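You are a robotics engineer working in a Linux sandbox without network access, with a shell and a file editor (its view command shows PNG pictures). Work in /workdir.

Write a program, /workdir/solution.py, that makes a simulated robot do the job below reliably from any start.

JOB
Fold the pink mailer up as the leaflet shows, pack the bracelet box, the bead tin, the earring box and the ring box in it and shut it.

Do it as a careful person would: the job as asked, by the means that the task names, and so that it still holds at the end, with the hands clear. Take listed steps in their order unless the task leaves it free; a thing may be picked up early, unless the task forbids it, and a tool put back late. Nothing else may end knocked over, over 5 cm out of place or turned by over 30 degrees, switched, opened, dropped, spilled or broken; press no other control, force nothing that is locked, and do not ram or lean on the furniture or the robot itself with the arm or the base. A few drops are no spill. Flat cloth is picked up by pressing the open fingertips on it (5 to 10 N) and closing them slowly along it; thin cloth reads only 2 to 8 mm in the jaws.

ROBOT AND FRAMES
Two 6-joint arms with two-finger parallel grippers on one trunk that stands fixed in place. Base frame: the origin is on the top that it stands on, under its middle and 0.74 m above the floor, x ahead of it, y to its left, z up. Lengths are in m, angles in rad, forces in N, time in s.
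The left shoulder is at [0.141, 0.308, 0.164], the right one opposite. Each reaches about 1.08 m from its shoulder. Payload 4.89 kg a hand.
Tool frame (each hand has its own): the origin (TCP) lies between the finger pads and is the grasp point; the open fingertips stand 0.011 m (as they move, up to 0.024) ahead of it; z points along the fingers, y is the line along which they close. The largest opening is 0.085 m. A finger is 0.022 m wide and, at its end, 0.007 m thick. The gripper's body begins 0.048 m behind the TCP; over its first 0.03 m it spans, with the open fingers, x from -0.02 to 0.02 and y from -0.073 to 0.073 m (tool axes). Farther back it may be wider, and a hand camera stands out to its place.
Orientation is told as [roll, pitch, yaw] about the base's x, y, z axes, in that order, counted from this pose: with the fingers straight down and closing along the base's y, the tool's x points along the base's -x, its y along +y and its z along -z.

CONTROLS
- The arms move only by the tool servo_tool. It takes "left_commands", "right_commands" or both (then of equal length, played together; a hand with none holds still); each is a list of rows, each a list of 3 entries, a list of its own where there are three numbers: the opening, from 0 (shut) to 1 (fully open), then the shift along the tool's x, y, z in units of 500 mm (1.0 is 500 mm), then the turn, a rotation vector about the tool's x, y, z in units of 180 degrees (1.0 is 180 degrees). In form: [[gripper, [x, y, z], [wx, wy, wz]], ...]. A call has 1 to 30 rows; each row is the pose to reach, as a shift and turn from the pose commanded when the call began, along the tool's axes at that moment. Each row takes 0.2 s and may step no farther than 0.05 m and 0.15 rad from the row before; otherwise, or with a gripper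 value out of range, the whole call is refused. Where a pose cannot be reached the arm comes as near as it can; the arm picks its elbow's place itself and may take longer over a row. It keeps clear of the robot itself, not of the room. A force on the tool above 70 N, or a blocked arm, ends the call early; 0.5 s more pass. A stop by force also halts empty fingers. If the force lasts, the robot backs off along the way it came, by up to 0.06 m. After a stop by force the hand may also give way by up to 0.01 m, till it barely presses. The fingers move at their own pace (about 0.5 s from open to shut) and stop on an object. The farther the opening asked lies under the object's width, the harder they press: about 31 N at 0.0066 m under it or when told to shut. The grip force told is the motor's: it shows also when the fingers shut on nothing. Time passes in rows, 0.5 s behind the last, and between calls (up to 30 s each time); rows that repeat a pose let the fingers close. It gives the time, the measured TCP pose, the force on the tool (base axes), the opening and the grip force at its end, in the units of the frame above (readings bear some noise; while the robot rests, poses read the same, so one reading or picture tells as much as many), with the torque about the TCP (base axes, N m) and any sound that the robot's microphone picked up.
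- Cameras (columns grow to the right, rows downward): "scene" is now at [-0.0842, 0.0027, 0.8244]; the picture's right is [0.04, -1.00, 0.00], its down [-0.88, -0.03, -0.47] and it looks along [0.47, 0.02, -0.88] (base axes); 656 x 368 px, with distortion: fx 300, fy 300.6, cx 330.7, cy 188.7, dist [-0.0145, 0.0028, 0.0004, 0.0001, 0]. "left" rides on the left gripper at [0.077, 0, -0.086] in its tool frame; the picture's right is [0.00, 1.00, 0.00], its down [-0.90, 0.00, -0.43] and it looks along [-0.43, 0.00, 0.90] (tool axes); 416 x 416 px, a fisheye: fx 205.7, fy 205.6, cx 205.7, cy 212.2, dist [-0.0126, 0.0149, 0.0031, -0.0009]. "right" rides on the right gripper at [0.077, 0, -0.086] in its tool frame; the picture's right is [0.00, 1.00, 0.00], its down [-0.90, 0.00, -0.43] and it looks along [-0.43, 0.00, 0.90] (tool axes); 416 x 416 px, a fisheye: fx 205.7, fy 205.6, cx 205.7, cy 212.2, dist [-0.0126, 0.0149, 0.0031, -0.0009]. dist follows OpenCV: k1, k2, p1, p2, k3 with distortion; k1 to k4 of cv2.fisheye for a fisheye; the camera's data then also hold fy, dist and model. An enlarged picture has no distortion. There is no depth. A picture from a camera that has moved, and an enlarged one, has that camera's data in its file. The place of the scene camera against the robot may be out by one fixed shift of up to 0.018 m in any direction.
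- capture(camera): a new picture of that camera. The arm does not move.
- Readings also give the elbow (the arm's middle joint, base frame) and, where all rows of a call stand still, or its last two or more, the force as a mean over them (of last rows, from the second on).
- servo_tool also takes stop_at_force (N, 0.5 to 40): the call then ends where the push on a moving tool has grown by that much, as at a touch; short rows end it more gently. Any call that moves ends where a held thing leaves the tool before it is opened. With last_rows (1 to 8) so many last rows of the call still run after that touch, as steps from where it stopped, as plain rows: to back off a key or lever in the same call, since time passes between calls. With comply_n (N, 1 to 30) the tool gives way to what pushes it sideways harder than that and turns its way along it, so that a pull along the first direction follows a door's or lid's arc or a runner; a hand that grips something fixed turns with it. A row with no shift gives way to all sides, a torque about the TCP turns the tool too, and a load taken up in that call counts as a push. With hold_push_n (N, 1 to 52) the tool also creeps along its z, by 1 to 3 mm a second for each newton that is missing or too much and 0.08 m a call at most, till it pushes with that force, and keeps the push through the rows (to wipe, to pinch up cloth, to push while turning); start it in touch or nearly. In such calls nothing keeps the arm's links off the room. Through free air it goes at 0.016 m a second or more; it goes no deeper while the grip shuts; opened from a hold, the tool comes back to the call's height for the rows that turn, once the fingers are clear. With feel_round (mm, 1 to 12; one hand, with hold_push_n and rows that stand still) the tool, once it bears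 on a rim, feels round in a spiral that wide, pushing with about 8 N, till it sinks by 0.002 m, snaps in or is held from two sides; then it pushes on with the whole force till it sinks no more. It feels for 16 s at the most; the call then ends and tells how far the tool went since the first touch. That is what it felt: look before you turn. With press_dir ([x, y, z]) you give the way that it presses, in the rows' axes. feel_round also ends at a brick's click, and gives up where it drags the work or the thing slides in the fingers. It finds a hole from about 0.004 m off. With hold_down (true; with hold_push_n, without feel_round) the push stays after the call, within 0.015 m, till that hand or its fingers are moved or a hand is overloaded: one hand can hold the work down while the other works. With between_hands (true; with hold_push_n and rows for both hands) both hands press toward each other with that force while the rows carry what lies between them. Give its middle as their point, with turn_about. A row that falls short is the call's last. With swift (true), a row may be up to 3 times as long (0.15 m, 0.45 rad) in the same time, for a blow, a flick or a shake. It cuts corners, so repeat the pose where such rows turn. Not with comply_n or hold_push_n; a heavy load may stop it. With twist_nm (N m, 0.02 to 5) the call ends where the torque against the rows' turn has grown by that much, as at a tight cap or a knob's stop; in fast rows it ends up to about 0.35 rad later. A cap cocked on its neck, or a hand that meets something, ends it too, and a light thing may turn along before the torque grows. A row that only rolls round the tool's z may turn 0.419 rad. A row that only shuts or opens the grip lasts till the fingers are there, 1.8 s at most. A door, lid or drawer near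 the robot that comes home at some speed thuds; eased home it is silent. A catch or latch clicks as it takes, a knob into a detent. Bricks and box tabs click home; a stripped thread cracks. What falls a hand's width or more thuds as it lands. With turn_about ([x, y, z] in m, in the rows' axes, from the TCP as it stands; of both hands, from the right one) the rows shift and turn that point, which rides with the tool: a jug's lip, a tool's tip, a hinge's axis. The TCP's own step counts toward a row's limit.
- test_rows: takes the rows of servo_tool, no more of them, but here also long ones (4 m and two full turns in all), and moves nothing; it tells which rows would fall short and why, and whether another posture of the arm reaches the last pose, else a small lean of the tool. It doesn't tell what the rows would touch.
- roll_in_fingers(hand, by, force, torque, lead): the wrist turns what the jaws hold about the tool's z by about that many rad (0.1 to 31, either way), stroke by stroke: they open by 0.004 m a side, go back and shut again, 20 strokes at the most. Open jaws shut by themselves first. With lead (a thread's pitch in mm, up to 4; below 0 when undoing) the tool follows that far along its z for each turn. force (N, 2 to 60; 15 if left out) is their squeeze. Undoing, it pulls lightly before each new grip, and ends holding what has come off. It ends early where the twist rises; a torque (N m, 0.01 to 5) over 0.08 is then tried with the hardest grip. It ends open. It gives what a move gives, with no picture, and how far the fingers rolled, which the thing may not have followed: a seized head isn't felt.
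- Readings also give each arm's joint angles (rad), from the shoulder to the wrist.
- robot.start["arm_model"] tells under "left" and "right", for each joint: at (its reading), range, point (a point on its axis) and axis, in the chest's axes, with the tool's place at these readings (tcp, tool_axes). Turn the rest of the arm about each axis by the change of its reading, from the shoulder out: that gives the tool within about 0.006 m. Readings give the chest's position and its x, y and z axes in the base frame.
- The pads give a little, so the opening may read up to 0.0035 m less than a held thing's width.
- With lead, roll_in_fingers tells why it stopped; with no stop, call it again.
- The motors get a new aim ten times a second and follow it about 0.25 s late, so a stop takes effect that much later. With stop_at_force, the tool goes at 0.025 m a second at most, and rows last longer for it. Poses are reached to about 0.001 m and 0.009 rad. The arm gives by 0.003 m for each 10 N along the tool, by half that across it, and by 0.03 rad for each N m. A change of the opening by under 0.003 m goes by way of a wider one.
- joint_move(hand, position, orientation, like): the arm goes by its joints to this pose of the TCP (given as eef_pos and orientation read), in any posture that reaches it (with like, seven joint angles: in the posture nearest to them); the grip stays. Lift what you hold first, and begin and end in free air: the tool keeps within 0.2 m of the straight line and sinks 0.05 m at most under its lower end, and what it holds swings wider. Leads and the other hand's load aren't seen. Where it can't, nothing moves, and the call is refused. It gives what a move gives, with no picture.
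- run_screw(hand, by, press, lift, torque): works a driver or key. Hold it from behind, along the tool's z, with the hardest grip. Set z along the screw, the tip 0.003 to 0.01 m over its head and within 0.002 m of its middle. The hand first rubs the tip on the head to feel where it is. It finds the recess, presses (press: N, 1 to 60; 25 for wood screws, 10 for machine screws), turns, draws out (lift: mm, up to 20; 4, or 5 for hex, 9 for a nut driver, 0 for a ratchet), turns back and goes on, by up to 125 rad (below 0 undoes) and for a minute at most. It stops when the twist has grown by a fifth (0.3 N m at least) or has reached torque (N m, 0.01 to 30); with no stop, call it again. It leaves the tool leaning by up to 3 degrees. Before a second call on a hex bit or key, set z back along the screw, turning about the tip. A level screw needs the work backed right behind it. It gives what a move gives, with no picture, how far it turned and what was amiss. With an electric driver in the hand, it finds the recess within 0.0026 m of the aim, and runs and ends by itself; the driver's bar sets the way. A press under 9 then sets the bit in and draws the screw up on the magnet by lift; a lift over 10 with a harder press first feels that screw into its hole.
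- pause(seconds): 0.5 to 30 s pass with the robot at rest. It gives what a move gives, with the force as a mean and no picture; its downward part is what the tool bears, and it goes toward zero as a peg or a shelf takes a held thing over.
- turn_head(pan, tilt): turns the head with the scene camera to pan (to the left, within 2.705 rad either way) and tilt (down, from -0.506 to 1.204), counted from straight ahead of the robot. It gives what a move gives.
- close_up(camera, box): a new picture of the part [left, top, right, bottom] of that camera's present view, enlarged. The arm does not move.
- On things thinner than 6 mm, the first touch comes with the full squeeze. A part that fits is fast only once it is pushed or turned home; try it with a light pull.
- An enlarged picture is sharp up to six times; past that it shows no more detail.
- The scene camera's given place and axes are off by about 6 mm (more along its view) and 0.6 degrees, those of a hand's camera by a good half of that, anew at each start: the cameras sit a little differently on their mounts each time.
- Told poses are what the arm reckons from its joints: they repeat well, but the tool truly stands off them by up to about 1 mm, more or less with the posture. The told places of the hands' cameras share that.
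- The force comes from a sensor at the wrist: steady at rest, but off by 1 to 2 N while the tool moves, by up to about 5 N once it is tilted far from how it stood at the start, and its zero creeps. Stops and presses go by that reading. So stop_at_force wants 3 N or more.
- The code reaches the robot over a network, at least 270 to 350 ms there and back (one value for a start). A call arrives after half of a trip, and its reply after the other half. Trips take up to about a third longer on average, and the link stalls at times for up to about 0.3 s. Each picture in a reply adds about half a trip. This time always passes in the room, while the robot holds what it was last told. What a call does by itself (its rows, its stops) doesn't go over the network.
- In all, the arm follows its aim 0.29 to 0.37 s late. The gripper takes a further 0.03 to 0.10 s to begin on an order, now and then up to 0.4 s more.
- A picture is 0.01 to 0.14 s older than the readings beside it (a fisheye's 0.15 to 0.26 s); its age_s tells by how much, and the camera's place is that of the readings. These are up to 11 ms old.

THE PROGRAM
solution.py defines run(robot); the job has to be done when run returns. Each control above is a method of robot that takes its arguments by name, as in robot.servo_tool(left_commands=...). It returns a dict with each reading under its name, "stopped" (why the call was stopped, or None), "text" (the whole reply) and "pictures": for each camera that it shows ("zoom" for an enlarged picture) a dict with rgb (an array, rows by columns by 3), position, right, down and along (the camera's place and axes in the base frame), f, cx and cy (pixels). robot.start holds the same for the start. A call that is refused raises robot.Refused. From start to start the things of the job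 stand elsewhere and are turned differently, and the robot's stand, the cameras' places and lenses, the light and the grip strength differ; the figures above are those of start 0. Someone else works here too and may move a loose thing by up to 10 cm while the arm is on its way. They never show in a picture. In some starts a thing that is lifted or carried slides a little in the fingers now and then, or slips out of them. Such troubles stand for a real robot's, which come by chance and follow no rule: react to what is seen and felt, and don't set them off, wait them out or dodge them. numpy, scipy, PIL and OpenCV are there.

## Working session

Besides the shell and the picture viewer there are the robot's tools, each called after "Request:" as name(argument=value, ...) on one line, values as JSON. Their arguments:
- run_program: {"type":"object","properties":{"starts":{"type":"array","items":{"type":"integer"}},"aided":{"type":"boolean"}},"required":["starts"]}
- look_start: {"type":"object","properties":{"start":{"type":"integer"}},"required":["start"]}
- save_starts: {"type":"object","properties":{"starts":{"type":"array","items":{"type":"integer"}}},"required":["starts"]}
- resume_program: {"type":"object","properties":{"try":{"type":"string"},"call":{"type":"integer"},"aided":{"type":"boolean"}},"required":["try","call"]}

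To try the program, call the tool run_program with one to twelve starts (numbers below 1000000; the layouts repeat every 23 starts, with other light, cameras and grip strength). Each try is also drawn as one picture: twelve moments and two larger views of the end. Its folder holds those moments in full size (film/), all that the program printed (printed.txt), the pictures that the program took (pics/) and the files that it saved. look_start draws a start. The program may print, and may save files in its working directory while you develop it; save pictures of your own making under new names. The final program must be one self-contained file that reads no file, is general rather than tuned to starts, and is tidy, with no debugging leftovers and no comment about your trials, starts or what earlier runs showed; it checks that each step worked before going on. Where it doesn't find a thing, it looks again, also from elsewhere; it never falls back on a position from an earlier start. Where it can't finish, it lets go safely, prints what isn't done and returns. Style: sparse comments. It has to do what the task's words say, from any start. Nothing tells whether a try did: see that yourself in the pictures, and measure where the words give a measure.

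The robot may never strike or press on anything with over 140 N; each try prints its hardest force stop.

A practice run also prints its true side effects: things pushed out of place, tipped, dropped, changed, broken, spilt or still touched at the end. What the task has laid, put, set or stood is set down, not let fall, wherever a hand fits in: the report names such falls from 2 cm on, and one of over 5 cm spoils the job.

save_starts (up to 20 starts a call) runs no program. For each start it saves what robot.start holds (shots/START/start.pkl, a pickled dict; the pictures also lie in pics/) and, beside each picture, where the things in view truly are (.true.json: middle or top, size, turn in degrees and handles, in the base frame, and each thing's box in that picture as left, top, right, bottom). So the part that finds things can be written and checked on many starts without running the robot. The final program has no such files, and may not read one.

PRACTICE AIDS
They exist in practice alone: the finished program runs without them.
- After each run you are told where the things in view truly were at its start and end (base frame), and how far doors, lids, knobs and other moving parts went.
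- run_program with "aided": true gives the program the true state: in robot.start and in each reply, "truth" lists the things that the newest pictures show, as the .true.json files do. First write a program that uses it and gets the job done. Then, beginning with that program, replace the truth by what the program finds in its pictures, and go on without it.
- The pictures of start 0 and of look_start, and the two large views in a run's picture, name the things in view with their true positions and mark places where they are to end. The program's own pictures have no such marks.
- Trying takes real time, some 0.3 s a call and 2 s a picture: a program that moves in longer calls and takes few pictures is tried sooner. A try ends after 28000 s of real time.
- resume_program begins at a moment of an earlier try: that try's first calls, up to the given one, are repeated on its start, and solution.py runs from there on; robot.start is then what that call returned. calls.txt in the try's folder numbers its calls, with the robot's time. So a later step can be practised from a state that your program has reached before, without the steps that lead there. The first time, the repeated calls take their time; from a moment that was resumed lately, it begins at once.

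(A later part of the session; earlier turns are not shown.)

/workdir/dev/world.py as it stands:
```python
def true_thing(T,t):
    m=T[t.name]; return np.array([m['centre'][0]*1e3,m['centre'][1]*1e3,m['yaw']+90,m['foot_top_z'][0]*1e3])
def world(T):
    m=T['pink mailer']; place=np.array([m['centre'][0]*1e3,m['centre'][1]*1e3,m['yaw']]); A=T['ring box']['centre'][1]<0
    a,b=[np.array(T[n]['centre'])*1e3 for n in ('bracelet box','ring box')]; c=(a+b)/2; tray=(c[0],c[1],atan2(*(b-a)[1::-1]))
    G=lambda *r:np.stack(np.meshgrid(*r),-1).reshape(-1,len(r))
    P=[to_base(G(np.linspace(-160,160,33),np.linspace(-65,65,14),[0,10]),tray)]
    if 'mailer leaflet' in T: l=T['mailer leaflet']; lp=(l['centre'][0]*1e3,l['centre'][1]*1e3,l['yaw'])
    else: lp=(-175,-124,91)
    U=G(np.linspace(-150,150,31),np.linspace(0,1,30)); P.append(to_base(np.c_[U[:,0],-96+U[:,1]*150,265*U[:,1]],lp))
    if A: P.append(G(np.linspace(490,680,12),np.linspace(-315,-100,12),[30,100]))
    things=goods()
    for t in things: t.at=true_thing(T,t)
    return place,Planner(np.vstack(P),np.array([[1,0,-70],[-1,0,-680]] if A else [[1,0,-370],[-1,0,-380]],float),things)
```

```bash
cd /workdir; grep -B2 "leant" runs/04[245]_start*/log.txt | cut -c1-220
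```

```text
runs/042_start44/log.txt-  151 t378/1227/53 travel [5 -0 1 -2]  | l[-42.9 -15.5  93.5] F[ 0.4 -0.1  1.2] w0
runs/042_start44/log.txt-  152 t382/1233/53 travel [5 -0 1 -2]  | r[196.4  87.9  61.8] F[-1.5 -1.1  0. ] w0
runs/042_start44/log.txt:    > the right forearm leant on something, up to 8 N
--
runs/042_start55/log.txt-  167 t442/1376/56 travel [-1 1 1 -0]  | r[48.4 -2.8 95. ] F[-0.4  0.1 -0.6] w0
runs/042_start55/log.txt-  168 t448/1385/56 travel [-1 1 1 -0]  | l[-197.8   90.2   66.8] F[0.3 0.8 1. ] w0
runs/042_start55/log.txt:    > the left forearm leant on something, up to 37 N
--
runs/042_start55/log.txt-CONFIRM 170 t448/1416/57 place [ 136.7 -100.9  200.1] error [-0.2  0.2 -0.1] views [('s', 165), ('r', 166), ('l', 169), ('r', 170)] met [1314.  774.  706.  697.] missed [ 0.  8. 33. 51.] doubt [0
runs/042_start55/log.txt-  171 t451/1419/57 hold_down [-0 0 1 -0]  | r[26.4 -2.3 10. ] F[ 0.1  0.5 -0.4] w0
runs/042_start55/log.txt:    > the left forearm leant on something, up to 38 N
runs/042_start55/log.txt-    > hardest press of base, trunk or arm so far: 38 N
runs/042_start55/log.txt-  172 t453/1427/57 hold_down [-1 1 1 -0]  | r[24.  -2.8  4.2] F[3.2 0.5 7.1] w0
runs/042_start55/log.txt:    > the left forearm leant on something, up to 38 N
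runs/042_start55/log.txt-    > hardest press of base, trunk or arm so far: 38 N
runs/042_start55/log.txt-  174 t456/1435/57 follow [-1 -0 1 -0]  | l[-193.9   92.    62.3] F[0.  0.6 1.2] w0
runs/042_start55/log.txt:    > the left forearm leant on something, up to 38 N
runs/042_start55/log.txt-    > hardest press of base, trunk or arm so far: 38 N
runs/042_start55/log.txt:    > the left forearm leant on something, up to 75 N
--
runs/042_start55/log.txt-PRINT Trying again: a move was stopped in row 4 (left hand): the arm was blocked (forearm on something outside); the commanded pose is now the measured one
runs/042_start55/log.txt-  175 t458/1440/57 back_off [-1 -0 1 -0]  | l[-216.2   89.8   87.8] F[0.6 1.3 0.8] w0
runs/042_start55/log.txt:    > the left forearm leant on something, up to 34 N
--
runs/042_start63/log.txt-  400 t889/2944/96 travel [-1 -1 1 -0]  | r[-37.4   2.3 184.4] F[ 8.2 12.7  2.8] w46
runs/042_start63/log.txt-    > right hand out of reach, approached as far as the arm can: row 14 (row 14: the arm would meet the other arm; short by 0.038 m and 0.0 rad)
runs/042_start63/log.txt:    > the left upper arm leant on something, up to 23 N
runs/042_start63/log.txt-  401 t890/2946/96 travel [-1 -1 1 -0]  | r[-37.5   2.2 183.9] F[ 7.1 11.9  1.8] w46
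runs/042_start63/log.txt-    > right hand out of reach, approached as far as the arm can: row 1 (row 1: the arm would meet the other arm; short by 0.047 m and 0.0 rad)
runs/042_start63/log.txt:    > the left upper arm leant on something, up to 14 N
runs/042_start63/log.txt-  402 t891/2948/96 travel [-1 -1 1 -0]  | r[-37.6   2.3 183.6] F[ 6.9 11.8  1.8] w46
runs/042_start63/log.txt-    > right hand out of reach, approached as far as the arm can: row 1 (row 1: the arm would meet the other arm; short by 0.047 m and 0.0 rad)
runs/042_start63/log.txt:    > the left upper arm leant on something, up to 13 N
runs/042_start63/log.txt-    TRUTH moved bracelet box [196. 227. 187.] -> [ 386. -418.  359.] 160.0 51
runs/042_start63/log.txt-  403 t896/2956/96 travel [-1 -1 1 -0]  | r[300.5 582.9 355.7] F[ 0.2 -0.4 -0.7] w46
runs/042_start63/log.txt:    > the left upper arm leant on something, up to 13 N
--
runs/042_start63/log.txt-  407 t906/2974/97 travel [-1 -1 1 -0]  | r[-39.7  -4.7 203. ] F[-4.9  6.4  5.8] w46
runs/042_start63/log.txt-    > right hand out of reach, approached as far as the arm can: row 20 (row 20: the arm would meet the other arm; short by 0.04 m and 0.052 rad)
runs/042_start63/log.txt:    > the left upper arm leant on something, up to 12 N
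runs/042_start63/log.txt-  408 t907/2976/97 travel [-1 -1 1 -0]  | r[-39.   -5.2 202.3] F[-3.9  4.8  3.7] w46
runs/042_start63/log.txt-    > right hand out of reach, approached as far as the arm can: row 1 (row 1: the arm would meet the other arm; short by 0.047 m and 0.087 rad)
runs/042_start63/log.txt:    > the left upper arm leant on something, up to 10 N
runs/042_start63/log.txt-  409 t908/2978/97 travel [-1 -1 1 -0]  | r[-38.9  -5.2 202.1] F[-3.8  4.5  3.6] w46
runs/042_start63/log.txt-    > right hand out of reach, approached as far as the arm can: row 1 (row 1: the arm would meet the other arm; short by 0.046 m and 0.087 rad)
runs/042_start63/log.txt:    > the left upper arm leant on something, up to 7 N
--
runs/042_start63/log.txt-  410 t909/2981/97 travel [-1 -1 1 -0]  | r[-38.9  -5.2 202.1] F[-3.7  4.6  3.7] w46
runs/042_start63/log.txt-    > right hand out of reach, approached as far as the arm can: row 1 (row 1: the arm would meet the other arm; short by 0.043 m and 0.087 rad)
runs/042_start63/log.txt:    > the left upper arm leant on something, up to 7 N
runs/042_start63/log.txt-    TRUTH moved bracelet box [194. 234. 204.] -> [  55. -228.  117.] 91.0 40
runs/042_start63/log.txt-  411 t914/2988/97 travel [-1 -1 1 -0]  | r[391.1 213.1 115.3] F[ 0.5 -0.9 -0.1] w46
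runs/042_start63/log.txt:    > the left upper arm leant on something, up to 7 N
--
runs/044_start128/log.txt-  77 t184/521/12 follow [1 1 1 -0] t=1 b=85 | r[ 24.1  58.1 202. ] F[-1.7  1.9  1.6] w51
runs/044_start128/log.txt-  78 t187/529/12 follow [1 1 1 -0] l=-11 b=104 | r[24.7 55.1 40.8] F[-2.7  0.8  2.6] w51
runs/044_start128/log.txt:    > the left forearm leant on something, up to 6 N
--
runs/045_start145/log.txt-  94 t222/753/19 follow [-1 0 1 -0] l=10 b=86 t=4 | r[ 24.7  55.4 200.8] F[-0.6  1.7  0. ] w52
runs/045_start145/log.txt-  95 t226/765/19 follow [-1 0 1 -0] l=1 b=104 | r[25.2 52.8 40.4] F[-1.1  2.   2. ] w52
runs/045_start145/log.txt:    > the left forearm leant on something, up to 4 N
```

```bash
cd /workdir; wc -l dev/sim.py; sed -n 1,200p dev/sim.py | cut -c1-220; ls dev
```

```text
228 dev/sim.py
"""My own rough stand-in for the robot and the mailer, for planning."""
import numpy as np, mujoco, cv2, sys, os, copy, pickle
sys.path.insert(0,os.path.dirname(__file__))
from kin import *
T=1.7
def mx(P): return [(-x,y) for x,y in P]
EAR=[(83.5,57.4),(131,57.6),(135,62),(135,100),(110,114),(83.5,116.3)]
WING=[(78,120),(88,122),(97,127),(108,136),(120,149),(131,167),(131,204.5),(78,223)]
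def panels():
    L=[('base',None,[(-85.8,-56),(85.8,-56),(85.8,56),(-85.8,56)],None,None,0),
       ('front wall','base',[(-83.5,-56),(83.5,-56),(83.5,-117.7),(-83.5,-117.7)],(0,-56),(-1,0),167),
       ('back wall','base',[(-83.5,56),(83.5,56),(83.5,118),(-83.5,118)],(0,56),(1,0),167),
       ('lid','back wall',[(-78,118),(78,118),(78,227.6),(-78,227.6)],(0,118),(1,0),156),
       ('tuck flap','lid',[(-73,227.6),(73,227.6),(73,268),(68,279),(57,284.6),(-57,284.6),(-68,279),(-73,268)],(0,227.6),(1,0),146)]
    for n,s in (('right',1),('left',-1)):
        f=lambda P:[(s*x,y) for x,y in P]
        L+=[(n+' front ear','front wall',f([(x,-y) for x,y in EAR]),(s*83.5,-87),(0,-s),59),
            (n+' back ear','back wall',f(EAR),(s*83.5,87),(0,-s),59),
            (n+' lid wing','lid',f(WING),(s*78,172),(0,-s),103),
            (n+' outer wall','base',f([(85.8,-53),(100,-56.6),(147.8,-56.6),(147.8,56.6),(100,56.6),(85.8,53)]),(s*85.8,0),(0,-s),112),
            (n+' wall top',n+' outer wall',f([(147.8,-53.5),(152.8,-53.5),(152.8,53.5),(147.8,53.5)]),(s*147.8,0),(0,-s),110),
            (n+' inner wall',n+' wall top',f([(152.8,-53.5),(213.4,-52),(213.4,52),(152.8,53.5)]),(s*152.8,0),(0,-s),110)]
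    return L
PAN=panels()
def tipz(w): return (24-56.83+np.sqrt(57.15**2-(w*500-6)**2))/1000
ITEMS={'bracelet box':(.077,.047,.02),'bead tin':(.056,.056,.022),'earring box':(.052,.052,.022),'ring box':(.042,.042,.021)}
def xml(things,mu_pad,mu_card,mu_table):
    m=things['pink mailer']; assets=''
    def body(name):
        nonlocal assets
        n,par,P,piv,ax,L=[p for p in PAN if p[0]==name][0]
        V=[(x/1e3,y/1e3,z/1e3) for x,y in P for z in (-T/2,T/2)]
        assets+='<mesh name="%s" vertex="%s"/>'%(n,' '.join('%g %g %g'%v for v in V))
        g='<geom name="%s" type="mesh" mesh="%s" density="260" friction="%g" contype="1" conaffinity="7" rgba="1 .6 .7 1"/>'%(n,n,mu_card)
        if 'inner' in n: g+=''.join('<geom name="%s tab%d" type="box" pos="%g %g 0" size=".0025 .011 .00085" mass="1e-5" friction="%g" contype="8" conaffinity="0" rgba="1 .3 .3 1"/>'%(n,k,np.sign(P[0][0])*.2125,k*.029,mu
        if par is None: g+='<geom name="floor" type="box" pos="0 0 -.002" size=".0795 .056 .00285" mass="1e-5" friction="%g" contype="0" conaffinity="8" rgba="1 .6 .7 1"/>'%mu_card
        kids=''.join(body(p[0]) for p in PAN if p[1]==name)
        if par is None: return '<body name="base" pos="%g %g %g" euler="0 0 %g"><joint type="free" armature="0"/>%s%s</body>'%(*m['centre'][:2],T/2e3,m['yaw'],g,kids)
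        k=0.13/167*L
        return '<body name="%s"><joint name="%s" pos="%g %g 0" axis="%g %g 0" stiffness="%g" damping="%g" armature="2e-5" frictionloss="%g" range="-60 178"/>%s%s</body>'%(n,n,piv[0]/1e3,piv[1]/1e3,*ax,k,k*0.02,k*0.02,g,k
    B=body('base'); G=''; A=''
    for h in HANDS:
        c='contype="2" conaffinity="5" friction="%g" rgba=".3 .3 .33 1" mass="0.001"'%0.6
        F=''
        for s in (1,-1):
            F+=f'''<body name="{h}f{s}"><inertial pos="0 0 0" mass="0.1" diaginertia="1e-4 1e-4 1e-4"/><joint name="{h}f{s}" type="slide" axis="0 {s} 0" damping="150" range="0 0.0426"/><joint name="{h}z{s}" type="slide" 
<geom name="{h} pad{s}" type="box" pos="0 {s*.0035} {-.01875}" size=".011 .0035 .01875" contype="2" conaffinity="5" friction="{mu_pad}" priority="1" rgba=".7 .7 .7 1" mass=".001"/>
<geom name="{h} back{s}" type="box" pos="0 {s*.010} -.022" size=".0075 .003 .016" {c}/>
<geom name="{h} heel{s}" type="box" pos="0 {s*.0165} -.046" size=".0135 .0155 .008" {c}/></body>
<body name="{h}i{s}" pos="0 {s*.0127} -.059"><inertial pos="0 0 0" mass="0.05" diaginertia="1e-3 1e-3 1e-3"/><joint name="{h}i{s}" axis="{-s} 0 0"/><geom name="{h} inner{s}" type="box" pos="0 0 .019" size=".0195 .006 .02
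<body name="{h}o{s}"><inertial pos="0 0 0" mass="0.05" diaginertia="1e-3 1e-3 1e-3"/><joint name="{h}oy{s}" type="slide" axis="0 {s} 0"/><joint name="{h}oz{s}" type="slide" axis="0 0 1"/><joint name="{h}o{s}" axis="{s} 0
            A+=f'<position name="{h}f{s}" joint="{h}f{s}" kp="9400" forcerange="-31 31"/>'
        G+=f'''<body name="{h}" gravcomp="1"><inertial pos="0 0 0" mass="2" diaginertia=".02 .02 .02"/><joint name="{h}" type="free"/>
<geom name="{h} palm" type="box" pos="0 0 -.07" size=".016 .02 .022" {c}/><geom name="{h} palm2" type="box" pos="0 0 -.082" size=".018 .042 .014" {c}/>
<geom name="{h} body" type="cylinder" pos="0 0 -.14" size=".0378 .05" {c}/><geom name="{h} wrist" type="cylinder" pos="0 0 -.24" size=".042 .055" {c}/>
<geom name="{h} box" type="box" pos="-.044 0 -.096" size=".011 .017 .019" {c}/><geom name="{h} cam" type="box" pos=".082 0 -.096" euler="0 -25.5 0" size=".013 .013 .013" {c}/>
<geom name="{h} stalk" type="capsule" fromto=".035 0 -.118 .07 0 -.103" size=".006" {c}/>{F}</body>'''
    I=''
    for n,s in ITEMS.items():
        if n in things:
            t=things[n]; g='type="cylinder" size="%g %g"'%(s[0]/2,s[2]/2) if 'tin' in n else 'type="box" size="%g %g %g"'%tuple(np.array(s)/2)
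            I+='<body name="%s" pos="%g %g %g" euler="0 0 %g"><freejoint/><geom name="%s" %s mass="0.03" friction="0.6" contype="4" conaffinity="7" rgba=".3 .5 .9 1"/></body>'%(n,*t['centre'][:2],s[2]/2,t['yaw'],n,g)
    return f'''<mujoco><option timestep="0.001" integrator="implicitfast" cone="elliptic" impratio="5" noslip_iterations="4"><flag multiccd="enable"/></option>
<default><geom solref="0.004 1" solimp="0.95 0.99 0.0005"/></default><asset>{assets}</asset><worldbody>
<geom name="table" type="plane" size="2 2 .1" friction="{mu_table}" contype="4" conaffinity="7" rgba=".5 .65 .55 1"/>
<geom name="post" type="cylinder" pos="0 0 .4" size=".02 .4" contype="4" conaffinity="3" rgba=".3 .3 .5 1"/>
<geom name="foot" type="cylinder" pos="0 0 .03" size=".047 .015" contype="4" conaffinity="3" rgba=".6 .6 .6 1"/>
<geom name="lb" type="cylinder" pos=".06 .42 .1" size=".07 .1" contype="4" conaffinity="3" rgba=".4 .4 .4 1"/>
<geom name="rb" type="cylinder" pos=".06 -.42 .1" size=".07 .1" contype="4" conaffinity="3" rgba=".4 .4 .4 1"/>
{B}{I}{G}</worldbody><equality>{eqs()}</equality><actuator>{A}</actuator></mujoco>'''
def eqs():
    y=np.linspace(0,.0426,30); E=''
    tz=tipz(2*y); ai=np.arctan2(y+.0067-.0127,tz-.045+.059+.0)*0+np.arcsin((y-.006)/.05715)
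    oa=np.radians(40-42*(y/.0426)**1.1)
    for h in HANDS:
        E+=f'<joint joint1="{h}f-1" joint2="{h}f1" solref="0.003 1" solimp=".99 .999 .001"/>'
        for s in (1,-1):
            for j,v in (('z',tz),('i',ai),('oy',y+.025),('oz',tz-.044),('o',oa)):
                c=np.polyfit(y,v,4)[::-1]
                E+=f'<joint joint1="{h}{j}{s}" joint2="{h}f{s}" polycoef="{" ".join("%g"%x for x in c)}" solref="0.003 1" solimp=".99 .999 .001"/>'
    return E
class Refused(Exception): pass
class Sim:
    Refused=Refused
    def __init__(s,start=12,mailer=None,free=False,mu_pad=1.2,mu_card=0.6,mu_table=0.7,keep=0.57,stiff=1.0,rev=25,hard=0.12):
        import json
        st=pickle.load(open(f'/workdir/shots/{start}/start.pkl','rb')); th={}
        for c in ['scene','left','right']:
            for t in json.load(open(f'/workdir/shots/{start}/pics/000_{c}.true.json'))['things']: th[t['name']]=t
        if mailer: th['pink mailer']=dict(centre=list(mailer[:2]),yaw=mailer[2])
        s.m=m=mujoco.MjModel.from_xml_string(xml(th,mu_pad,mu_card,mu_table)); s.d=d=mujoco.MjData(m); s.keep=keep; s.rev=np.radians(rev)
        if free:
            for n in ('post','foot','lb','rb'): m.geom(n).pos[2]=-2
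        s.names=[p[0] for p in PAN[1:]]; s.j=np.array([m.joint(n).id for n in s.names]); s.qa=m.jnt_qposadr[s.j]
        m.jnt_stiffness[s.j]*=stiff
        s.hard=hard; s.S=dict(top=np.zeros(len(s.j)),rest=np.zeros(len(s.j)),lock={'left':False,'right':False},cmd={},g={},aim={},f={},gaim={},F={},T={},k=m.jnt_stiffness[s.j].copy(),q={})
        for h in HANDS:
            p=np.array(st[h+'_eef_pos']); R=Rot.from_euler('xyz',st[h+'_orientation']).as_matrix()@DOWN
            a=m.joint(h).qposadr[0]; d.qpos[a:a+3]=p; d.qpos[a+3:a+7]=Rot.from_matrix(R).as_quat(scalar_first=True)
            s.S['cmd'][h]=(p,R); s.S['g'][h]=1.; s.S['f'][h]=(p.copy(),R.copy()); s.S['gaim'][h]=1.; s.S['F'][h]=np.zeros(3); s.S['T'][h]=np.zeros(3)
        s.frames=[]; s.events=[]; s.peak={}; s.watch=None; s.touched=set()
        s.run(1.0,dict(s.S['cmd'])); d.time=0; s.start=s.reply(); s.start['pictures']=st['pictures']
    def preset(s,**folds):
        """name=(max, now)"""
        for n,(top,now) in folds.items():
            i=[''.join(w[0] for w in x.split()) for x in s.names].index(n); s.S['top'][i]=np.radians(abs(top)); s.S['rest'][i]=np.sign(top)*np.radians(max(0,0.64*(abs(top)-9.5))); s.d.qpos[s.qa[i]]=np.radians(now)
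            if n in('liw','riw') and now==90: s.S['lock']['left' if n[0]=='l' else 'right']=True
        s.run(1.0,dict(s.S['cmd'])); s.start=s.reply()
    def put(s,h,pose):
        p=pose.tcp/1000; R=pose.R; a=s.m.joint(h).qposadr[0]; s.d.qpos[a:a+3]=p; s.d.qpos[a+3:a+7]=Rot.from_matrix(R).as_quat(scalar_first=True)
        s.S['cmd'][h]=(p,R); s.S['f'][h]=(p.copy(),R.copy()); s.S['g'][h]=pose.opening/85
    def save(s): return pickle.dumps((s.S,s.d.qpos.copy(),s.d.qvel.copy(),s.d.time,s.d.ctrl.copy()))
    def load(s,b):
        s.S,q,v,t,c=pickle.loads(b); s.d.qpos[:]=q; s.d.qvel[:]=v; s.d.time=t; s.d.ctrl[:]=c; s.crease(); mujoco.mj_forward(s.m,s.d); s.start=s.reply()
    def crease(s):
        m,d,S=s.m,s.d,s.S; q=d.qpos[s.qa]; r=S['rest']; y=np.radians(11)
        r[:]=np.maximum(r,np.where(q>r+y,s.keep*(q-y),-9)); r[:]=np.minimum(r,np.where(q<-y,np.minimum(0.3*S['top'],9)*np.clip(1+q/1.0,0,1)+s.keep*(q+y),np.maximum(q,0)+np.maximum(y,0.43*S['top'])))
        top=S['top']; top[:]=np.maximum(top,np.abs(q)); band=np.minimum(0.148,0.3*np.abs(r)); m.qpos_spring[s.qa]=r-np.sign(r)*band; m.jnt_stiffness[s.j]=S['k']/0.13*0.08*(1+s.hard*top)/np.maximum(y,top-s.keep*(top-y)+2*
        for n,sg in (('left',-1),('right',1)):
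            i=[s.names.index(n+x) for x in (' outer wall',' wall top',' inner wall')]; a=np.cumsum(q[i])
            x=85.8+62*np.cos(a[0])+5*np.cos(a[1])+60.6*np.cos(a[2]); z=62*np.sin(a[0])+5*np.sin(a[1])+60.6*np.sin(a[2])
            if not S['lock'][n] and abs(x-81)<1.0 and z<2.3 and abs(a[0]-np.pi/2)<0.2: S['lock'][n]=True; s.events.append('click '+n)
            if S['lock'][n]: m.qpos_spring[s.qa[i]]=np.pi/2; m.jnt_stiffness[s.j[i]]=3
    def pose(s,h):
        b=s.d.body(h); return b.xpos.copy(),b.xmat.reshape(3,3).copy()
    def run(s,t,goal,stop=None):
        m,d,S=s.m,s.d,s.S; n=max(1,int(round(t/0.01))); a0=dict(S['cmd'])
        rv={h:Rot.from_matrix(a0[h][1].T@goal[h][1]).as_rotvec() for h in HANDS}
        for i in range(1,n+1):
            tg={}
            for h in HANDS:
                p=a0[h][0]+(goal[h][0]-a0[h][0])*i/n; R=a0[h][1]@cv2.Rodrigues(rv[h]*i/n)[0]; S['cmd'][h]=(p,R)
                fp,fR=S['f'][h]; w=cv2.Rodrigues(R@fR.T)[0].ravel()*0.1; v=(p-fp)*0.1
                S['f'][h]=(fp+v,cv2.Rodrigues(w)[0]@fR); tg[h]=(v*100,w*100)
                S['gaim'][h]+=np.clip(S['g'][h]-S['gaim'][h],-0.02,0.02)
                for k in (1,-1): d.ctrl[m.actuator(f'{h}f{k}').id]=S['gaim'][h]*0.0426 if S['gaim'][h]>1e-6 else -0.003
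            for k in range(2):
                for h in HANDS:
                    b=d.body(h); R=b.xmat.reshape(3,3); da=m.joint(h).dofadr[0]; fp,fR=S['f'][h]
                    e=R.T@(fp-b.xpos); F=R@(e*[6000,6000,3500]); Tq=33*cv2.Rodrigues(R.T@fR)[0].ravel()
                    d.qfrc_applied[da:da+3]=F+200*tg[h][0]+[0,0,9.81*0.4]; d.qfrc_applied[da+3:da+6]=Tq+1.5*R.T@tg[h][1]
                    m.dof_damping[da:da+3]=200; m.dof_damping[da+3:da+6]=1.5
                    S['F'][h]=S['F'][h]*0.8+0.2*d.qfrc_constraint[da:da+3]
                s.crease(); mujoco.mj_step(m,d,5)
            if i%5==0:
                for nm,q in zip(s.names,np.degrees(d.qpos[s.qa])): s.peak[nm]=max(s.peak.get(nm,-99),q)
                for c in d.contact:
                    g=sorted([m.geom(c.geom1).name,m.geom(c.geom2).name])
                    if c.dist<0 and any(x.split()[-1].rstrip('-1') in ('pad','back','heel','inner','outer','palm','palm2','body','wrist','box','cam','stalk') and x.split()[0] in HANDS and len(x.split())==2 for x in g) or
                if s.watch: s.watch(s)
            if stop and stop(): return True
        return False
    def servo_tool(s,left_commands=None,right_commands=None,stop_at_force=None,swift=False,**kw):
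        S=s.S; C={'left':left_commands,'right':right_commands}; c0=dict(S['cmd']); n=len(left_commands or right_commands); assert n<=30
        F0={h:S['F'][h].copy() for h in HANDS}; stopped=None; extra=''
        def stop():
            return any(np.linalg.norm(S['F'][h])>70 or (stop_at_force and C[h] and np.linalg.norm(S['F'][h]-F0[h])>stop_at_force) for h in HANDS)
        for i in range(n):
            goal=dict(S['cmd']); t=0.2
            for h in HANDS:
                if C[h]:
                    g,v,w=C[h][i]; assert 0<=g<=1; S['g'][h]=g
                    goal[h]=(c0[h][0]+c0[h][1]@np.array(v)*0.5,c0[h][1]@Rot.from_rotvec(np.array(w)*np.pi).as_matrix())
                    dd=np.linalg.norm(goal[h][0]-S['cmd'][h][0]); rr=Rot.from_matrix(goal[h][1].T@S['cmd'][h][1]).as_rotvec(); k=3 if swift else 1
                    if dd>0.0501*k or np.linalg.norm(rr)>(0.419 if dd<1e-6 and np.hypot(*rr[:2])<1e-6 and not swift else 0.1501*k): raise Refused('step %g %g'%(dd,np.linalg.norm(rr)))
                    if stop_at_force: t=max(t,dd/0.025)
            if s.run(t,goal,stop):
                stopped='force'
                for h in HANDS: p,R=s.pose(h); S['cmd'][h]=(p,R); S['f'][h]=(p,R)
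                break
        s.run(0.8,dict(S['cmd']))
        return s.reply(stopped)
    def pause(s,seconds):
        if seconds>5: s.S['rest'][:]=np.maximum(s.S['rest'],np.where(s.d.qpos[s.qa]>0.17,0.64*(s.d.qpos[s.qa]-0.166),-9))
        s.run(min(seconds,1),dict(s.S['cmd'])); return s.reply()
    def capture(s,camera): return s.reply()
    def close_up(s,camera,box): return s.reply()
    def reply(s,stopped=None):
        r=dict(stopped=stopped,clock=s.d.time,pictures={}); d=s.d
        for h in HANDS:
            p,R=s.pose(h); r[h+'_eef_pos']=p.tolist(); r[h+'_orientation']=Rot.from_matrix(R@DOWN).as_euler('xyz').tolist()
            r[h+'_wrist_force']=s.S['F'][h].tolist(); r[h+'_grip_width']=float(d.joint(h+'f1').qpos[0]+d.joint(h+'f-1').qpos[0])
        tr=[]
        for n,b in [('pink mailer','base')]+[(n,n) for n in ITEMS if mujoco.mj_name2id(s.m,1,n)>=0]:
            R=d.body(b).xmat.reshape(3,3); tr.append(dict(name=n,centre=np.round(d.body(b).xpos,4).tolist(),yaw=round(np.degrees(np.arctan2(R[1,0],R[0,0])),1),tilt=round(np.degrees(np.arccos(min(1,R[2,2]))))))
        tr+=[dict(name='pink mailer '+n,now=float(np.degrees(d.qpos[a]))) for n,a in zip(s.names,s.qa)]
        r['truth']=tr; ev=s.events+(['stopped'] if stopped else [])
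        odd=sorted(t for t in s.touched if not any(x.endswith(' pad') for x in t))
        if odd: ev.append('touch '+', '.join('/'.join(t) for t in odd))
        r['text']='\n'.join(ev) or 'clock'; s.events=[]; s.touched=set()
        return r
    def solids(s):
        from scipy.spatial import ConvexHull
        m=s.m; out=[]
            t=m.geom_type[g]; z=m.geom_size[g]
            if t==0: continue
            if t==6: V=np.array([[a,b,c] for a in (-1,1) for b in (-1,1) for c in (-1,1)])*z
            elif t==7: k=m.geom_dataid[g]; V=m.mesh_vert[m.mesh_vertadr[k]:m.mesh_vertadr[k]+m.mesh_vertnum[k]].astype(float)
            else: V=np.array([[z[0]*np.cos(a),z[0]*np.sin(a),c*z[1]] for a in np.arange(12)*np.pi/6 for c in (-1,1)])
ang.py
base0.py
bot0.py
bot1.py
cal.py
cam.py
clear.py
col.py
d1.py
d2.py
dbg.py
diag.py
e.py
e1.py
e12.py
e2.py
e3.py
e4.py
e5.py
early.py
f2.py
f3.py
fm.py
ik.py
kin.py
l1.py
l2.py
l3.py
last.sh
lk.py
loc.py
lrun.py
lt.py
mk.sh
mock.py
mockbot.py
mocks.sh
n2.py
near.py
nudge.py
o1.py
ops.py
ortho.npy
p2.py
p3.py
p4.py
p5.py
p6.py
plan.py
py
q.py
r1.py
r2.py
r3.py
r4.py
s0.py
shf.py
show.py
sim.py
sim_tabs.py
st.py
sub.py
sum.py
t1.py
t2.py
t3.py
t43.py
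top.py
v.py
v1.py
v10.py
v11.py
v11s.py
v2.py
v3.py
v4.py
v5.py
v6.py
v7.py
v8.py
v9.py
vt.py
why.py
world.py
x.py
x_ctx9.py
x_old.py
```

```bash
cd /workdir; cat dev/lrun.py | cut -c1-220; sed -n 200,228p dev/sim.py | cut -c1-200; cat dev/py; ls -t dev/*.py | head -20; cat dev/sim_tabs.py | head -5 | cut -c1-100
```

```text
import sys,time,glob; sys.path.insert(0,'/workdir/dev')
def source(*fs): return ''.join(open(f).read() for f in sorted(glob.glob('/workdir/src/*.py'))+['/workdir/dev/'+f for f in ('x.py','world.py')+fs])
def load(*fs):
    g={}; exec(compile(source(*fs),'prog','exec'),g); return g
def film(s,tags,eye=(0.4,-0.35,0.35),**k):
    ims=[]
    def hook(t):
        if tags is None or any(t.startswith(x) for x in tags): ims.append(s.view(eye,t,**k))
    return ims,hook
if __name__=='__main__':
    from sim import Sim; from cam import montage
    eye=eval(sys.argv[4]) if len(sys.argv)>4 else (0.15,-0.5,0.3)
    g=load(*sys.argv[1].split(',')); s=Sim(int(sys.argv[2]),mu_pad=0.6,free=True); ims,hook=film(s,sys.argv[3].split(','),eye,at=(0.03,0.0,0.08),w=320,h=260,f=480)
    try: g['run'](s,hook)
    finally:
        if ims: montage(ims[-24:],4,'/workdir/m1.png')
            else: V=np.array([[z[0]*np.cos(a),z[0]*np.sin(a),c*z[1]] for a in np.arange(12)*np.pi/6 for c in (-1,1)])
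            H=ConvexHull(V); F={}
            for e,sx in zip(H.equations,H.simplices): F.setdefault(tuple(np.round(e[:3],2)+0.),set()).update(sx)
            out.append((g,V,[(np.array(n),list(v)) for n,v in F.items()]))
        return out
    def draw(s,eye,at,w=400,h=320,f=560,text=''):
        if not hasattr(s,'sol'): s.sol=s.solids()
        m,d=s.m,s.d; eye=np.array(eye,float); R=frame(np.array(at)-eye,np.cross(np.array(at)-eye,Z))
        im=np.zeros((h,w,3),np.uint8); im[:]=(170,200,180); zb=np.full((h,w),9.); ids=np.full((h,w),-1); k=0
        for g,V,F in s.sol:
            G=d.geom_xmat[g].reshape(3,3); C=(V@G.T+d.geom_xpos[g]-eye)@R
            if C[:,2].min()<0.12: continue
            uv=C[:,:2]/C[:,2:]*f+[w/2,h/2]
            for n,idx in F:
                nw=G@n; nc=nw@R; dd=nc@C[idx].mean(0); k+=1
                if dd>=0: continue
                P=cv2.convexHull(np.round(uv[idx]).astype(np.int32)); x,y,a,b=cv2.boundingRect(P); x0,y0,x1,y1=max(x,0),max(y,0),min(x+a,w),min(y+b,h)
                if x0>=x1 or y0>=y1: continue
                M=np.zeros((y1-y0,x1-x0),np.uint8); cv2.fillConvexPoly(M,P-[x0,y0],1)
                u,v=np.meshgrid((np.arange(x0,x1)-w/2)/f,(np.arange(y0,y1)-h/2)/f); z=np.clip(dd/(nc[0]*u+nc[1]*v+nc[2]-1e-9),C[idx,2].min(),C[idx,2].max())
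                ok=(M>0)&(z<zb[y0:y1,x0:x1]); zb[y0:y1,x0:x1][ok]=z[ok]; ids[y0:y1,x0:x1][ok]=g
                col=m.geom_rgba[g,:3]+(0.25 if m.geom_rgba[g,0]<0.35 else 0)
                im[y0:y1,x0:x1][ok]=np.clip(col*255*(0.55+0.45*abs(nw@[0.35,0.5,0.79])),0,255)
        e=(ids!=np.roll(ids,1,0))|(ids!=np.roll(ids,1,1)); im[e]=im[e]//2
        cv2.putText(im,text,(3,14),0,0.45,(0,0,0),1)
        return im
    def view(s,eye=(0.4,-0.35,0.35),text='',at=(0,0,0.08),**k):
        b=s.d.body('base'); R=b.xmat.reshape(3,3); R=rz(np.arctan2(R[1,0],R[0,0])); c=b.xpos*[1,1,0]
        return s.draw(c+R@eye,c+R@at,text=text,**k)
#!/bin/bash
cd ${AT:-/workdir}; PYTHONPATH=$PYTHONPATH:/workdir/dev OMP_NUM_THREADS=1 OPENBLAS_NUM_THREADS=1 exec python3 "$@"
dev/x.py
dev/t43.py
dev/v11.py
dev/v11s.py
dev/nudge.py
dev/early.py
dev/mockbot.py
dev/v10.py
dev/why.py
dev/top.py
dev/lk.py
dev/st.py
dev/v9.py
dev/sub.py
dev/shf.py
dev/q.py
dev/show.py
dev/ang.py
dev/n2.py
dev/near.py
"""My own rough stand-in for the robot and the mailer, for planning."""
import numpy as np, mujoco, cv2, sys, os, copy, pickle
sys.path.insert(0,os.path.dirname(__file__))
from kin import *
T=1.7
```

```bash
cd /workdir; cat src/f_vision.py
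```

```text
# Seeing. Shapes are found by their colour, then their outlines are fitted to that colour's edges.

HUES = {'bracelet box': (108, 48, 0.1), 'bead tin': (46, 22, 0.33), 'earring box': (216, 40, 0.18), 'ring box': (358, 30, 0.29)}
MAT_COLOUR = np.float32([0.88, 1, 0.95])
ROUND_THE_STAND = level(grid(np.arange(-40, 340, 8), np.arange(-450, 450, 8)), 0)


class Camera:
    """What is learnt about a camera. mount: a shift and a turn in its own axes that correct its told place."""

    def __init__(self, name, doubt):
        self.name, self.doubt, self.mount, self.gain = name, doubt, np.zeros(6), None


def remembered(method):
    def recall(self, name):
        if (method, name) not in self.remembered:
            self.remembered[method, name] = method(self, name)
        return self.remembered[method, name]

    return recall


class View:
    """A picture, with the robot's balls and the points of the clutter that may show in it."""

    def __init__(self, camera, picture, robot, radii, clutter):
        self.camera, self.picture = camera, picture
        self.origin = 1000 * np.array(picture['position'])
        self.axes = np.array([picture[axis] for axis in ('right', 'down', 'along')])
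        rgb = cv2.GaussianBlur(np.float32(picture['rgb']), (0, 0), 0.8) + 1
        self.size = np.array(rgb.shape[1::-1])
        self.hidden = self.discs(robot, radii) | (cv2.erode(rgb.max(2), np.ones((5, 5))) < 14)
        self.cluttered = self.discs(clutter, np.full(len(clutter), 11))
        self.rgb = self.balanced(rgb)
        self.hue, self.saturation, self.value = cv2.split(cv2.cvtColor(self.rgb, cv2.COLOR_RGB2HSV))
        self.mat = self.tinted(140, 45, 0.05) & (self.saturation < 0.33)
        self.wood = self.tinted(32, 20, 0.22)
        self.remembered = {}

    def balanced(self, rgb):
        """Takes out the camera's colour cast, which is learnt from the green mat in its first picture."""
        if self.camera.gain is None:
            pixels = self.project(ROUND_THE_STAND)
            u, v = np.rint(pixels[self.at(~self.hidden & (rgb.max(2) < 250), pixels)]).astype(int).T
            if len(u) < 200:
                return rgb
            tints = rgb[v, u] / rgb[v, u, 1:2]
            self.camera.gain = MAT_COLOUR / np.median(tints[np.abs(tints[:, 0] - np.percentile(tints[:, 0], 25)) < 0.05], 0)
        return rgb * (1 + (self.camera.gain - 1) * np.clip((256 - rgb) / 30, 0, 1))

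    def project(self, points, mount=None):
        mount = self.camera.mount if mount is None else mount
        seen = ((points - self.origin) @ self.axes.T - mount[:3]) @ cv2.Rodrigues(np.radians(mount[3:]))[0]
        off, k = np.hypot(seen[..., 0], seen[..., 1]) + 1e-9, self.picture.get('dist', (0, 0))
        if self.picture.get('model') == 'fisheye':
            t = np.arctan2(off, seen[..., 2])
            t *= np.polyval([*k[::-1], 1], np.minimum(t * t, 2))
        else:
            t = off / np.maximum(seen[..., 2], 0.1 * off)
            t *= np.polyval([k[1], k[0], 1], np.minimum(t * t, 2))
        focal = self.picture['f'], self.picture.get('fy', self.picture['f'])
        return seen[..., :2] * (t / off)[..., None] * focal + (self.picture['cx'], self.picture['cy'])

    def pixels_per_mm(self, points):
        return self.picture['f'] / np.linalg.norm(points - self.origin, axis=-1)

    def at(self, image, pixels):
        """The image's values at these pixels, and zero outside it."""
        u, v = np.moveaxis(np.clip(pixels + 1.5, 0, self.size + 1).astype(int), -1, 0)
        return np.pad(image, 1)[v, u]

    def discs(self, points, radii):
        mask = np.zeros(self.size[::-1], np.uint8)
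        share = radii / np.linalg.norm(points - self.origin, axis=1)
        along = (points - self.origin) @ self.axes[2] * share / radii
        if self.picture.get('model') != 'fisheye':
            share = share / np.maximum(along, 0.6) ** 1.5
        ahead = (along > 0.1) & (share < 0.7)
        for centre, size in zip(self.project(points[ahead]), 1.15 * self.picture['f'] * share[ahead]):
            cv2.circle(mask, centre.astype(int), int(size) + 2, 1, -1)
        return mask > 0

    def cover(self, outlines):
        mask = np.zeros(self.size[::-1], np.uint8)
        for outline in outlines:
            cv2.fillPoly(mask, [np.int32(16 * outline)], 1, shift=4)
        return mask > 0

    def tinted(self, hue, width, saturation):
        return (np.abs(wrap(self.hue - hue)) < width) & (self.saturation > saturation)

    @remembered
    def colour(self, name):
        """A score that is high on the thing, the pixels that are surely on it and those that are surely not."""
        red, green, blue = np.moveaxis(self.rgb, -1, 0)
        if name == 'mailer':
            score = (red + blue - 2 * green) / (green + 60)
            plain = (score < 0.03) & (green < 0.9 * self.value.max()) & ~self.hidden
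            pink = (score > 0.09) & self.tinted(340, 30, 0.07)
            glaring = (score > -0.015) & (self.value > 0.82 * self.value.max()) & ~self.wood & ~self.cluttered & self.cluttered.any()
            return np.minimum(score, 0.3), (pink | glaring) & ~self.hidden, (self.mat | (self.wood | plain & ~glaring) & ~self.cluttered) & ~self.hidden
        if name == 'tray':
            return (red - green) / (green + 60), self.wood, self.mat
        if name == 'leaflet':
            return (red - green) / (green + 60) + self.value / 600, ~self.mat & ~self.hidden, self.mat
        hue, width, least = HUES[name]
        score = self.saturation * np.clip(1.5 - 1.5 * np.abs(wrap(self.hue - hue)) / width, 0, 1) / least
        score[self.tinted(340, 14, 0) & (self.saturation < 0.45)] = 0
        return 0.2 * np.minimum(score, 2), (score > 1) & ~self.hidden, (score < 0.8) & ~(self.hidden & (self.value < 90))

    @remembered
    def edges(self, name):
        """Points on the colour's rim and their outward normals."""
        score, inside, outside = self.colour(name)
        slope = [np.int16(cv2.Sobel(1000 * score, cv2.CV_32F, *order)) for order in ((1, 0), (0, 1))]
        v, u = np.nonzero(cv2.Canny(*slope, 100, 160, L2gradient=True))
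        points, normals = np.column_stack([u, v]), -np.column_stack([s[v, u] for s in slope]).astype(float)
        normals /= np.linalg.norm(normals, axis=1, keepdims=True)
        keep = self.at(inside, points - 2.5 * normals) & self.at(outside, points + 2.5 * normals)
        return points[keep], normals[keep]

    def silhouette(self, outlines):
        """Which points of the projected outlines lie on their common rim, and the outward normals there."""
        mask, points = self.cover(outlines), np.vstack(outlines)
        normals = np.vstack([np.roll(o, -1, 0) - np.roll(o, 1, 0) for o in outlines])[:, ::-1] * (1, -1)
        normals /= np.linalg.norm(normals, axis=1, keepdims=True) + 1e-9
        side = self.at(mask, points - 2 * normals) * 1. - self.at(mask, points + 2 * normals)
        rim = np.flatnonzero(side * self.at(np.ones_like(mask), points + 3 * side[:, None] * normals))
        return rim, normals[rim] * side[rim, None]


class Fit:
    """Moves a model, which gives outlines for its parameters, until its rim lies on the colour's edges.
    doubt: how far each parameter may be out. met: for each view, the length of the edges that the model explains.
    missed: that of the others nearby, and a length for what it covers that is not of its colour."""

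    def __init__(self, views, name, model, start, doubt, reach, mount=lambda x, view: None):
        start, doubt = np.array(start, float), np.array(doubt, float)
        self.x, self.doubt, free = start.copy(), doubt.copy(), np.flatnonzero(doubt)
        cuts = np.cumsum([len(outline) for outline in model(start)])[:-1]
        for scale in [*np.geomspace(reach, 1.5, 9), 1.5, 1.5]:
            trials = self.x + np.vstack([0 * start, 0.1 * np.eye(len(start))[free]])
            points = [np.vstack(model(x)) for x in trials]
            firmness = np.diag(doubt[free] ** -2)
            pull = firmness @ (start - self.x)[free]
            self.met, astray, covered = np.zeros((3, len(views)))
            for i, view in enumerate(views):
                pixels = np.array([view.project(p, mount(x, view)) for p, x in zip(points, trials)])
                outlines, zoom = np.split(pixels[0], cuts), view.pixels_per_mm(points[0])
                (rim, normals), (edges, edge_normals) = view.silhouette(outlines), view.edges(name)
                if scale == 1.5:
                    inner = cv2.erode(np.uint8(view.cover(outlines)), np.ones((7, 7))) > 0
                    covered[i] = (inner & view.colour(name)[2]).sum() / zoom.mean() ** 2 / 10
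                if not len(rim) or not len(edges):
                    astray[i] = len(edges) / zoom.mean()
                    continue
                lever = (4 + 1.5 * scale) * zoom.mean()
                tree = cKDTree(np.column_stack([pixels[0, rim], lever * normals]))
                apart, k = tree.query(np.column_stack([edges, lever * edge_normals]))
                zoom, normals, pixels = zoom[rim[k]], normals[k], pixels[:, rim[k]]
                miss = ((edges - pixels[0]) * normals).sum(1) / zoom
                slope = ((pixels[1:] - pixels[0]) * normals).sum(-1) / zoom / 0.1
                blur = np.hypot(scale, 1 / zoom)
                gap = np.hypot(miss, np.maximum(apart / zoom - 4, 0)) / blur
                weight = 1 / (1 + gap ** 2) ** 2 / (30 * zoom) / (0.5 * blur) ** 2
                firmness = firmness + slope * weight @ slope.T
                pull = pull + slope * weight @ miss
                self.met[i] = np.sum((gap < 2) / zoom)
                astray[i] = np.sum((gap >= 2) * (apart < 50 * zoom) / zoom)
            self.x[free] += np.linalg.solve(firmness + np.eye(len(free)) / (4 * scale) ** 2, pull)
        self.doubt[free] = np.sqrt(np.diag(np.linalg.inv(firmness)))
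        self.missed, self.merit = astray + covered, np.sum(2 * self.met - covered)
        self.agrees = self.met.sum() > 150 and np.all(self.missed < 0.6 * self.met + 120)


def likely_places(parts, places, count):
    """Some unlike places where points best lie on their images, with the mean there. parts: (view, image, points)."""
    total = np.zeros(len(places))
    for k in range(8):
        for view, image, points in parts:
            batches = np.array_split(places, len(places) // 4000 + 1)
            total += np.concatenate([view.at(image, view.project(spread(points[k::8], b))).mean(1) for b in batches]) / 8 / len(parts)
        keep = np.argsort(-total)[:max(len(total) // 3, 400)]
        places, total = places[keep], total[keep]
    found = []
    for place, mean in zip(places, total):
        if len(found) < count and all(np.hypot(*(place - p)[:2]) > 45 or abs(wrap(place[2] - p[2])) > 25 for p, _ in found):
            found.append((place, mean))
    return found


def places_in(low, high, step, yaws):
    return grid(np.arange(low[0], high[0], step), np.arange(low[1], high[1], step), yaws)


def prism(outline, height):
    foot, top = level(outline, 0), level(outline, height)
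    return [dense(face) for face in [foot, top] + [(foot[i - 1], foot[i], top[i], top[i - 1]) for i in range(len(foot))]]


def rigid(outlines):
    """A model with the parameters x, y, yaw and z."""
    return lambda x: [to_base(outline, x) + x[3] * Z for outline in outlines]


CREASES = list(PANELS)[1:]
PANEL_RIMS = {name: dense(panel[1]) for name, panel in PANELS.items()}


def mailer_model(x):
    """The parameters are the place and the angles of the creases."""
    frames = panel_frames(dict(zip(CREASES, x[3:])))
    return [to_base(points @ frames[name][0][:, :2].T + frames[name][1], x) for name, points in PANEL_RIMS.items()]


def side_of(name):
    """The side whose lock holds this crease, or 0."""
    return 0 if isinstance(name, str) or name[0] == 'wing' else name[1]


def looseness(shape, worked=()):
    """How far each crease may stand from its angle in the shape."""
    def loose(name):
        if locked(shape, side_of(name)):
            return 0
        if name in ('front', 'back') and (locked(shape, 1) or locked(shape, -1)):
            return 1.5 if locked(shape, 1) and locked(shape, -1) else 4
        if name in worked:
            return 20
        return 7 if shape.get(name, 0) or PANELS[name][0] != 'base' and loose(PANELS[name][0]) else 0

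    return [loose(name) for name in CREASES]


def fit_mailer(views, place, shape, reach, worked=()):
    fit = Fit(views, 'mailer', mailer_model, [*place, *[shape.get(name, 0) for name in CREASES]],
              [20, 20, 8, *looseness(shape, worked)], reach)
    fit.place, fit.shape = fit.x[:3], {name: a for name, a in {**shape, **dict(zip(CREASES, fit.x[3:]))}.items() if abs(a) > 3}
    return fit


def search_mailer(view, shape, places):
    _, inside, outside = view.colour('mailer')
    found = likely_places([(view, 0.5 + 0.5 * inside - 2. * outside, surface(shape)[::3])], places, 12)
    return max((fit_mailer([view], place, shape, 15) for place, _ in found), key=lambda fit: fit.merit)


def inside(points, sides):
    return (points[..., :2] @ sides[:, :2].T - sides[:, 2]).min(-1)


FLOOR = level(grid(np.arange(-500, 800, 10), np.arange(-850, 850, 10)), 0).reshape(130, 170, 3)


def patches(view, mask, least):
    """The points of the table's plane that lie in patches of the mask at least that many cells across."""
    return cv2.morphologyEx(np.uint8(view.at(mask, view.project(FLOOR))), cv2.MORPH_OPEN, np.ones((least, least))) > 0


def find_table(view):
    """The sides of the table, as rows of (nx, ny, offset) with n inward."""
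    _, labels, stats, _ = cv2.connectedComponentsWithStats(np.uint8(patches(view, view.mat, 3)))
    if stats[1:, -1].sum() < 1000:
        raise Failed('the table is not in view')
    large = 1 + np.flatnonzero(stats[1:, -1] > 0.1 * stats[1:, -1].max())
    corners = cv2.boxPoints(cv2.minAreaRect(np.float32(FLOOR[np.isin(labels, large)][:, :2])))
    return ConvexHull(corners).equations * (-1, -1, 1) - (0, 0, 14)


def find_on_mat(view, name, outlines, marks, table, earlier):
    """The place of something that stands out from the mat. marks: pairs of an image and the points that belong on it."""
    places = places_in(FLOOR[0, 0], FLOOR[-1, -1], 20, np.arange(0, 360, 10))
    found = likely_places([(view, *mark) for mark in marks], places[inside(places, table) > 30], 8)
    starts = [place for place, _ in found] + ([] if earlier is None else [earlier])
    for _ in range(2):
        fits = [Fit([view], name, rigid(outlines), [*place, 0], [30, 30, 10, 0], 20) for place in starts]
        best = max(fits, key=lambda fit: fit.merit + 2 * fit.met.sum())
        starts = [(*to_base((0, y, 0), best.x)[:2], best.x[2]) for y in (0, -45, 45, -90, 90)]
    return best.x[:3] if best.met.sum() > 200 else earlier


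TRAY_OUTLINE = rectangle(-65, 65, -160, 160)
TRAY = prism(TRAY_OUTLINE, 12)
TRAY_POINTS = np.vstack([level(filled(TRAY_OUTLINE, 10), z) for z in (0, 10)])
BOARD = grid(np.linspace(-150, 150, 31), np.linspace(0, 1, 31)) @ [[1, 0, 0], [0, 152, 265]] - (0, 97, 0)
LEAFLET = [dense(BOARD[[0, 30, -1, -31]]), dense(level(rectangle(-150, 150, -97, 96), 0))]


def find_tray(view, table, earlier):
    strips = cv2.morphologyEx(np.uint8(view.wood), cv2.MORPH_TOPHAT, np.ones((9, 9)))
    marks = [(2 * cv2.GaussianBlur(np.float32(cv2.dilate(strips, np.ones((5, 5)))), (0, 0), 2), dense(level(rectangle(-61, 61, -156, 156), 12), 12)),
             (view.mat - 0.5 * ~view.hidden, dense(level(rectangle(-95, 95, -190, 190), 0), 16)),
             (0.5 - view.mat - view.wood - 0.5 * view.hidden, level(filled(rectangle(-45, 45, -140, 140), 20), 6))]
    return find_on_mat(view, 'tray', TRAY, marks, table, earlier)


def find_leaflet(view, table, mailer, earlier):
    free = ~view.hidden & ~view.cover([view.project(outline) for outline in mailer])
    drawings = cv2.dilate(np.uint8(view.colour('mailer')[1] & free), np.ones((9, 9))) > 0
    paper = free & ~view.mat & ~view.wood & (view.value > 110)
    marks = [(0.5 * paper + drawings * paper - 2. * view.mat, BOARD[BOARD[:, 2] < 200][::5]),
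             (view.mat * 1. - paper, np.vstack([line((-150, -115, 0), (150, -115, 0), 10), BOARD[:12] - 25 * X, BOARD[-31:-19] + 25 * X]))]
    return find_on_mat(view, 'leaflet', LEAFLET, marks, table, earlier)


def find_heaps(view, table):
    """Points on strongly coloured things that are larger than those to pack."""
    cells = patches(view, (view.saturation > 0.4) & ~view.tinted(10, 45, 0) & ~view.hidden, 2) & (inside(FLOOR, table) > 0)
    _, labels, stats, _ = cv2.connectedComponentsWithStats(np.uint8(cells))
    points = FLOOR[ndimage.binary_dilation(cells & (stats[labels, -1] > 70), iterations=2)]
    return np.vstack([points + z * Z for z in (5, 45, 90)])


def find_thing(view, thing, places, ground):
    """Where the thing lies in the view, or None."""
    colour = view.colour(thing.name)[1] * 1.
    top = dense(0.86 * thing.outline, 4) if thing.round else filled(0.85 * thing.outline, 8)
    marks = [(view, colour, level(top, thing.size[2] + 3)), (view, -colour, level(dense(thing.outline * 1.6, 7), thing.size[2] / 2))]
    yaws = [0] if thing.round else np.arange(0, thing.symmetry, 15)
    model = rigid(prism(thing.outline, thing.size[2]))
    for place, mean in likely_places(marks, np.vstack([level(places, yaw) for yaw in yaws]), 3):
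        fit = mean > 0.2 and Fit([view], thing.name, model, [*place, ground(place)], [8, 8, 0 if thing.round else 15, 1], 6)
        if fit and fit.met.sum() > 0.8 * sum(thing.size[:2]):
            return fit.x
    return None
```

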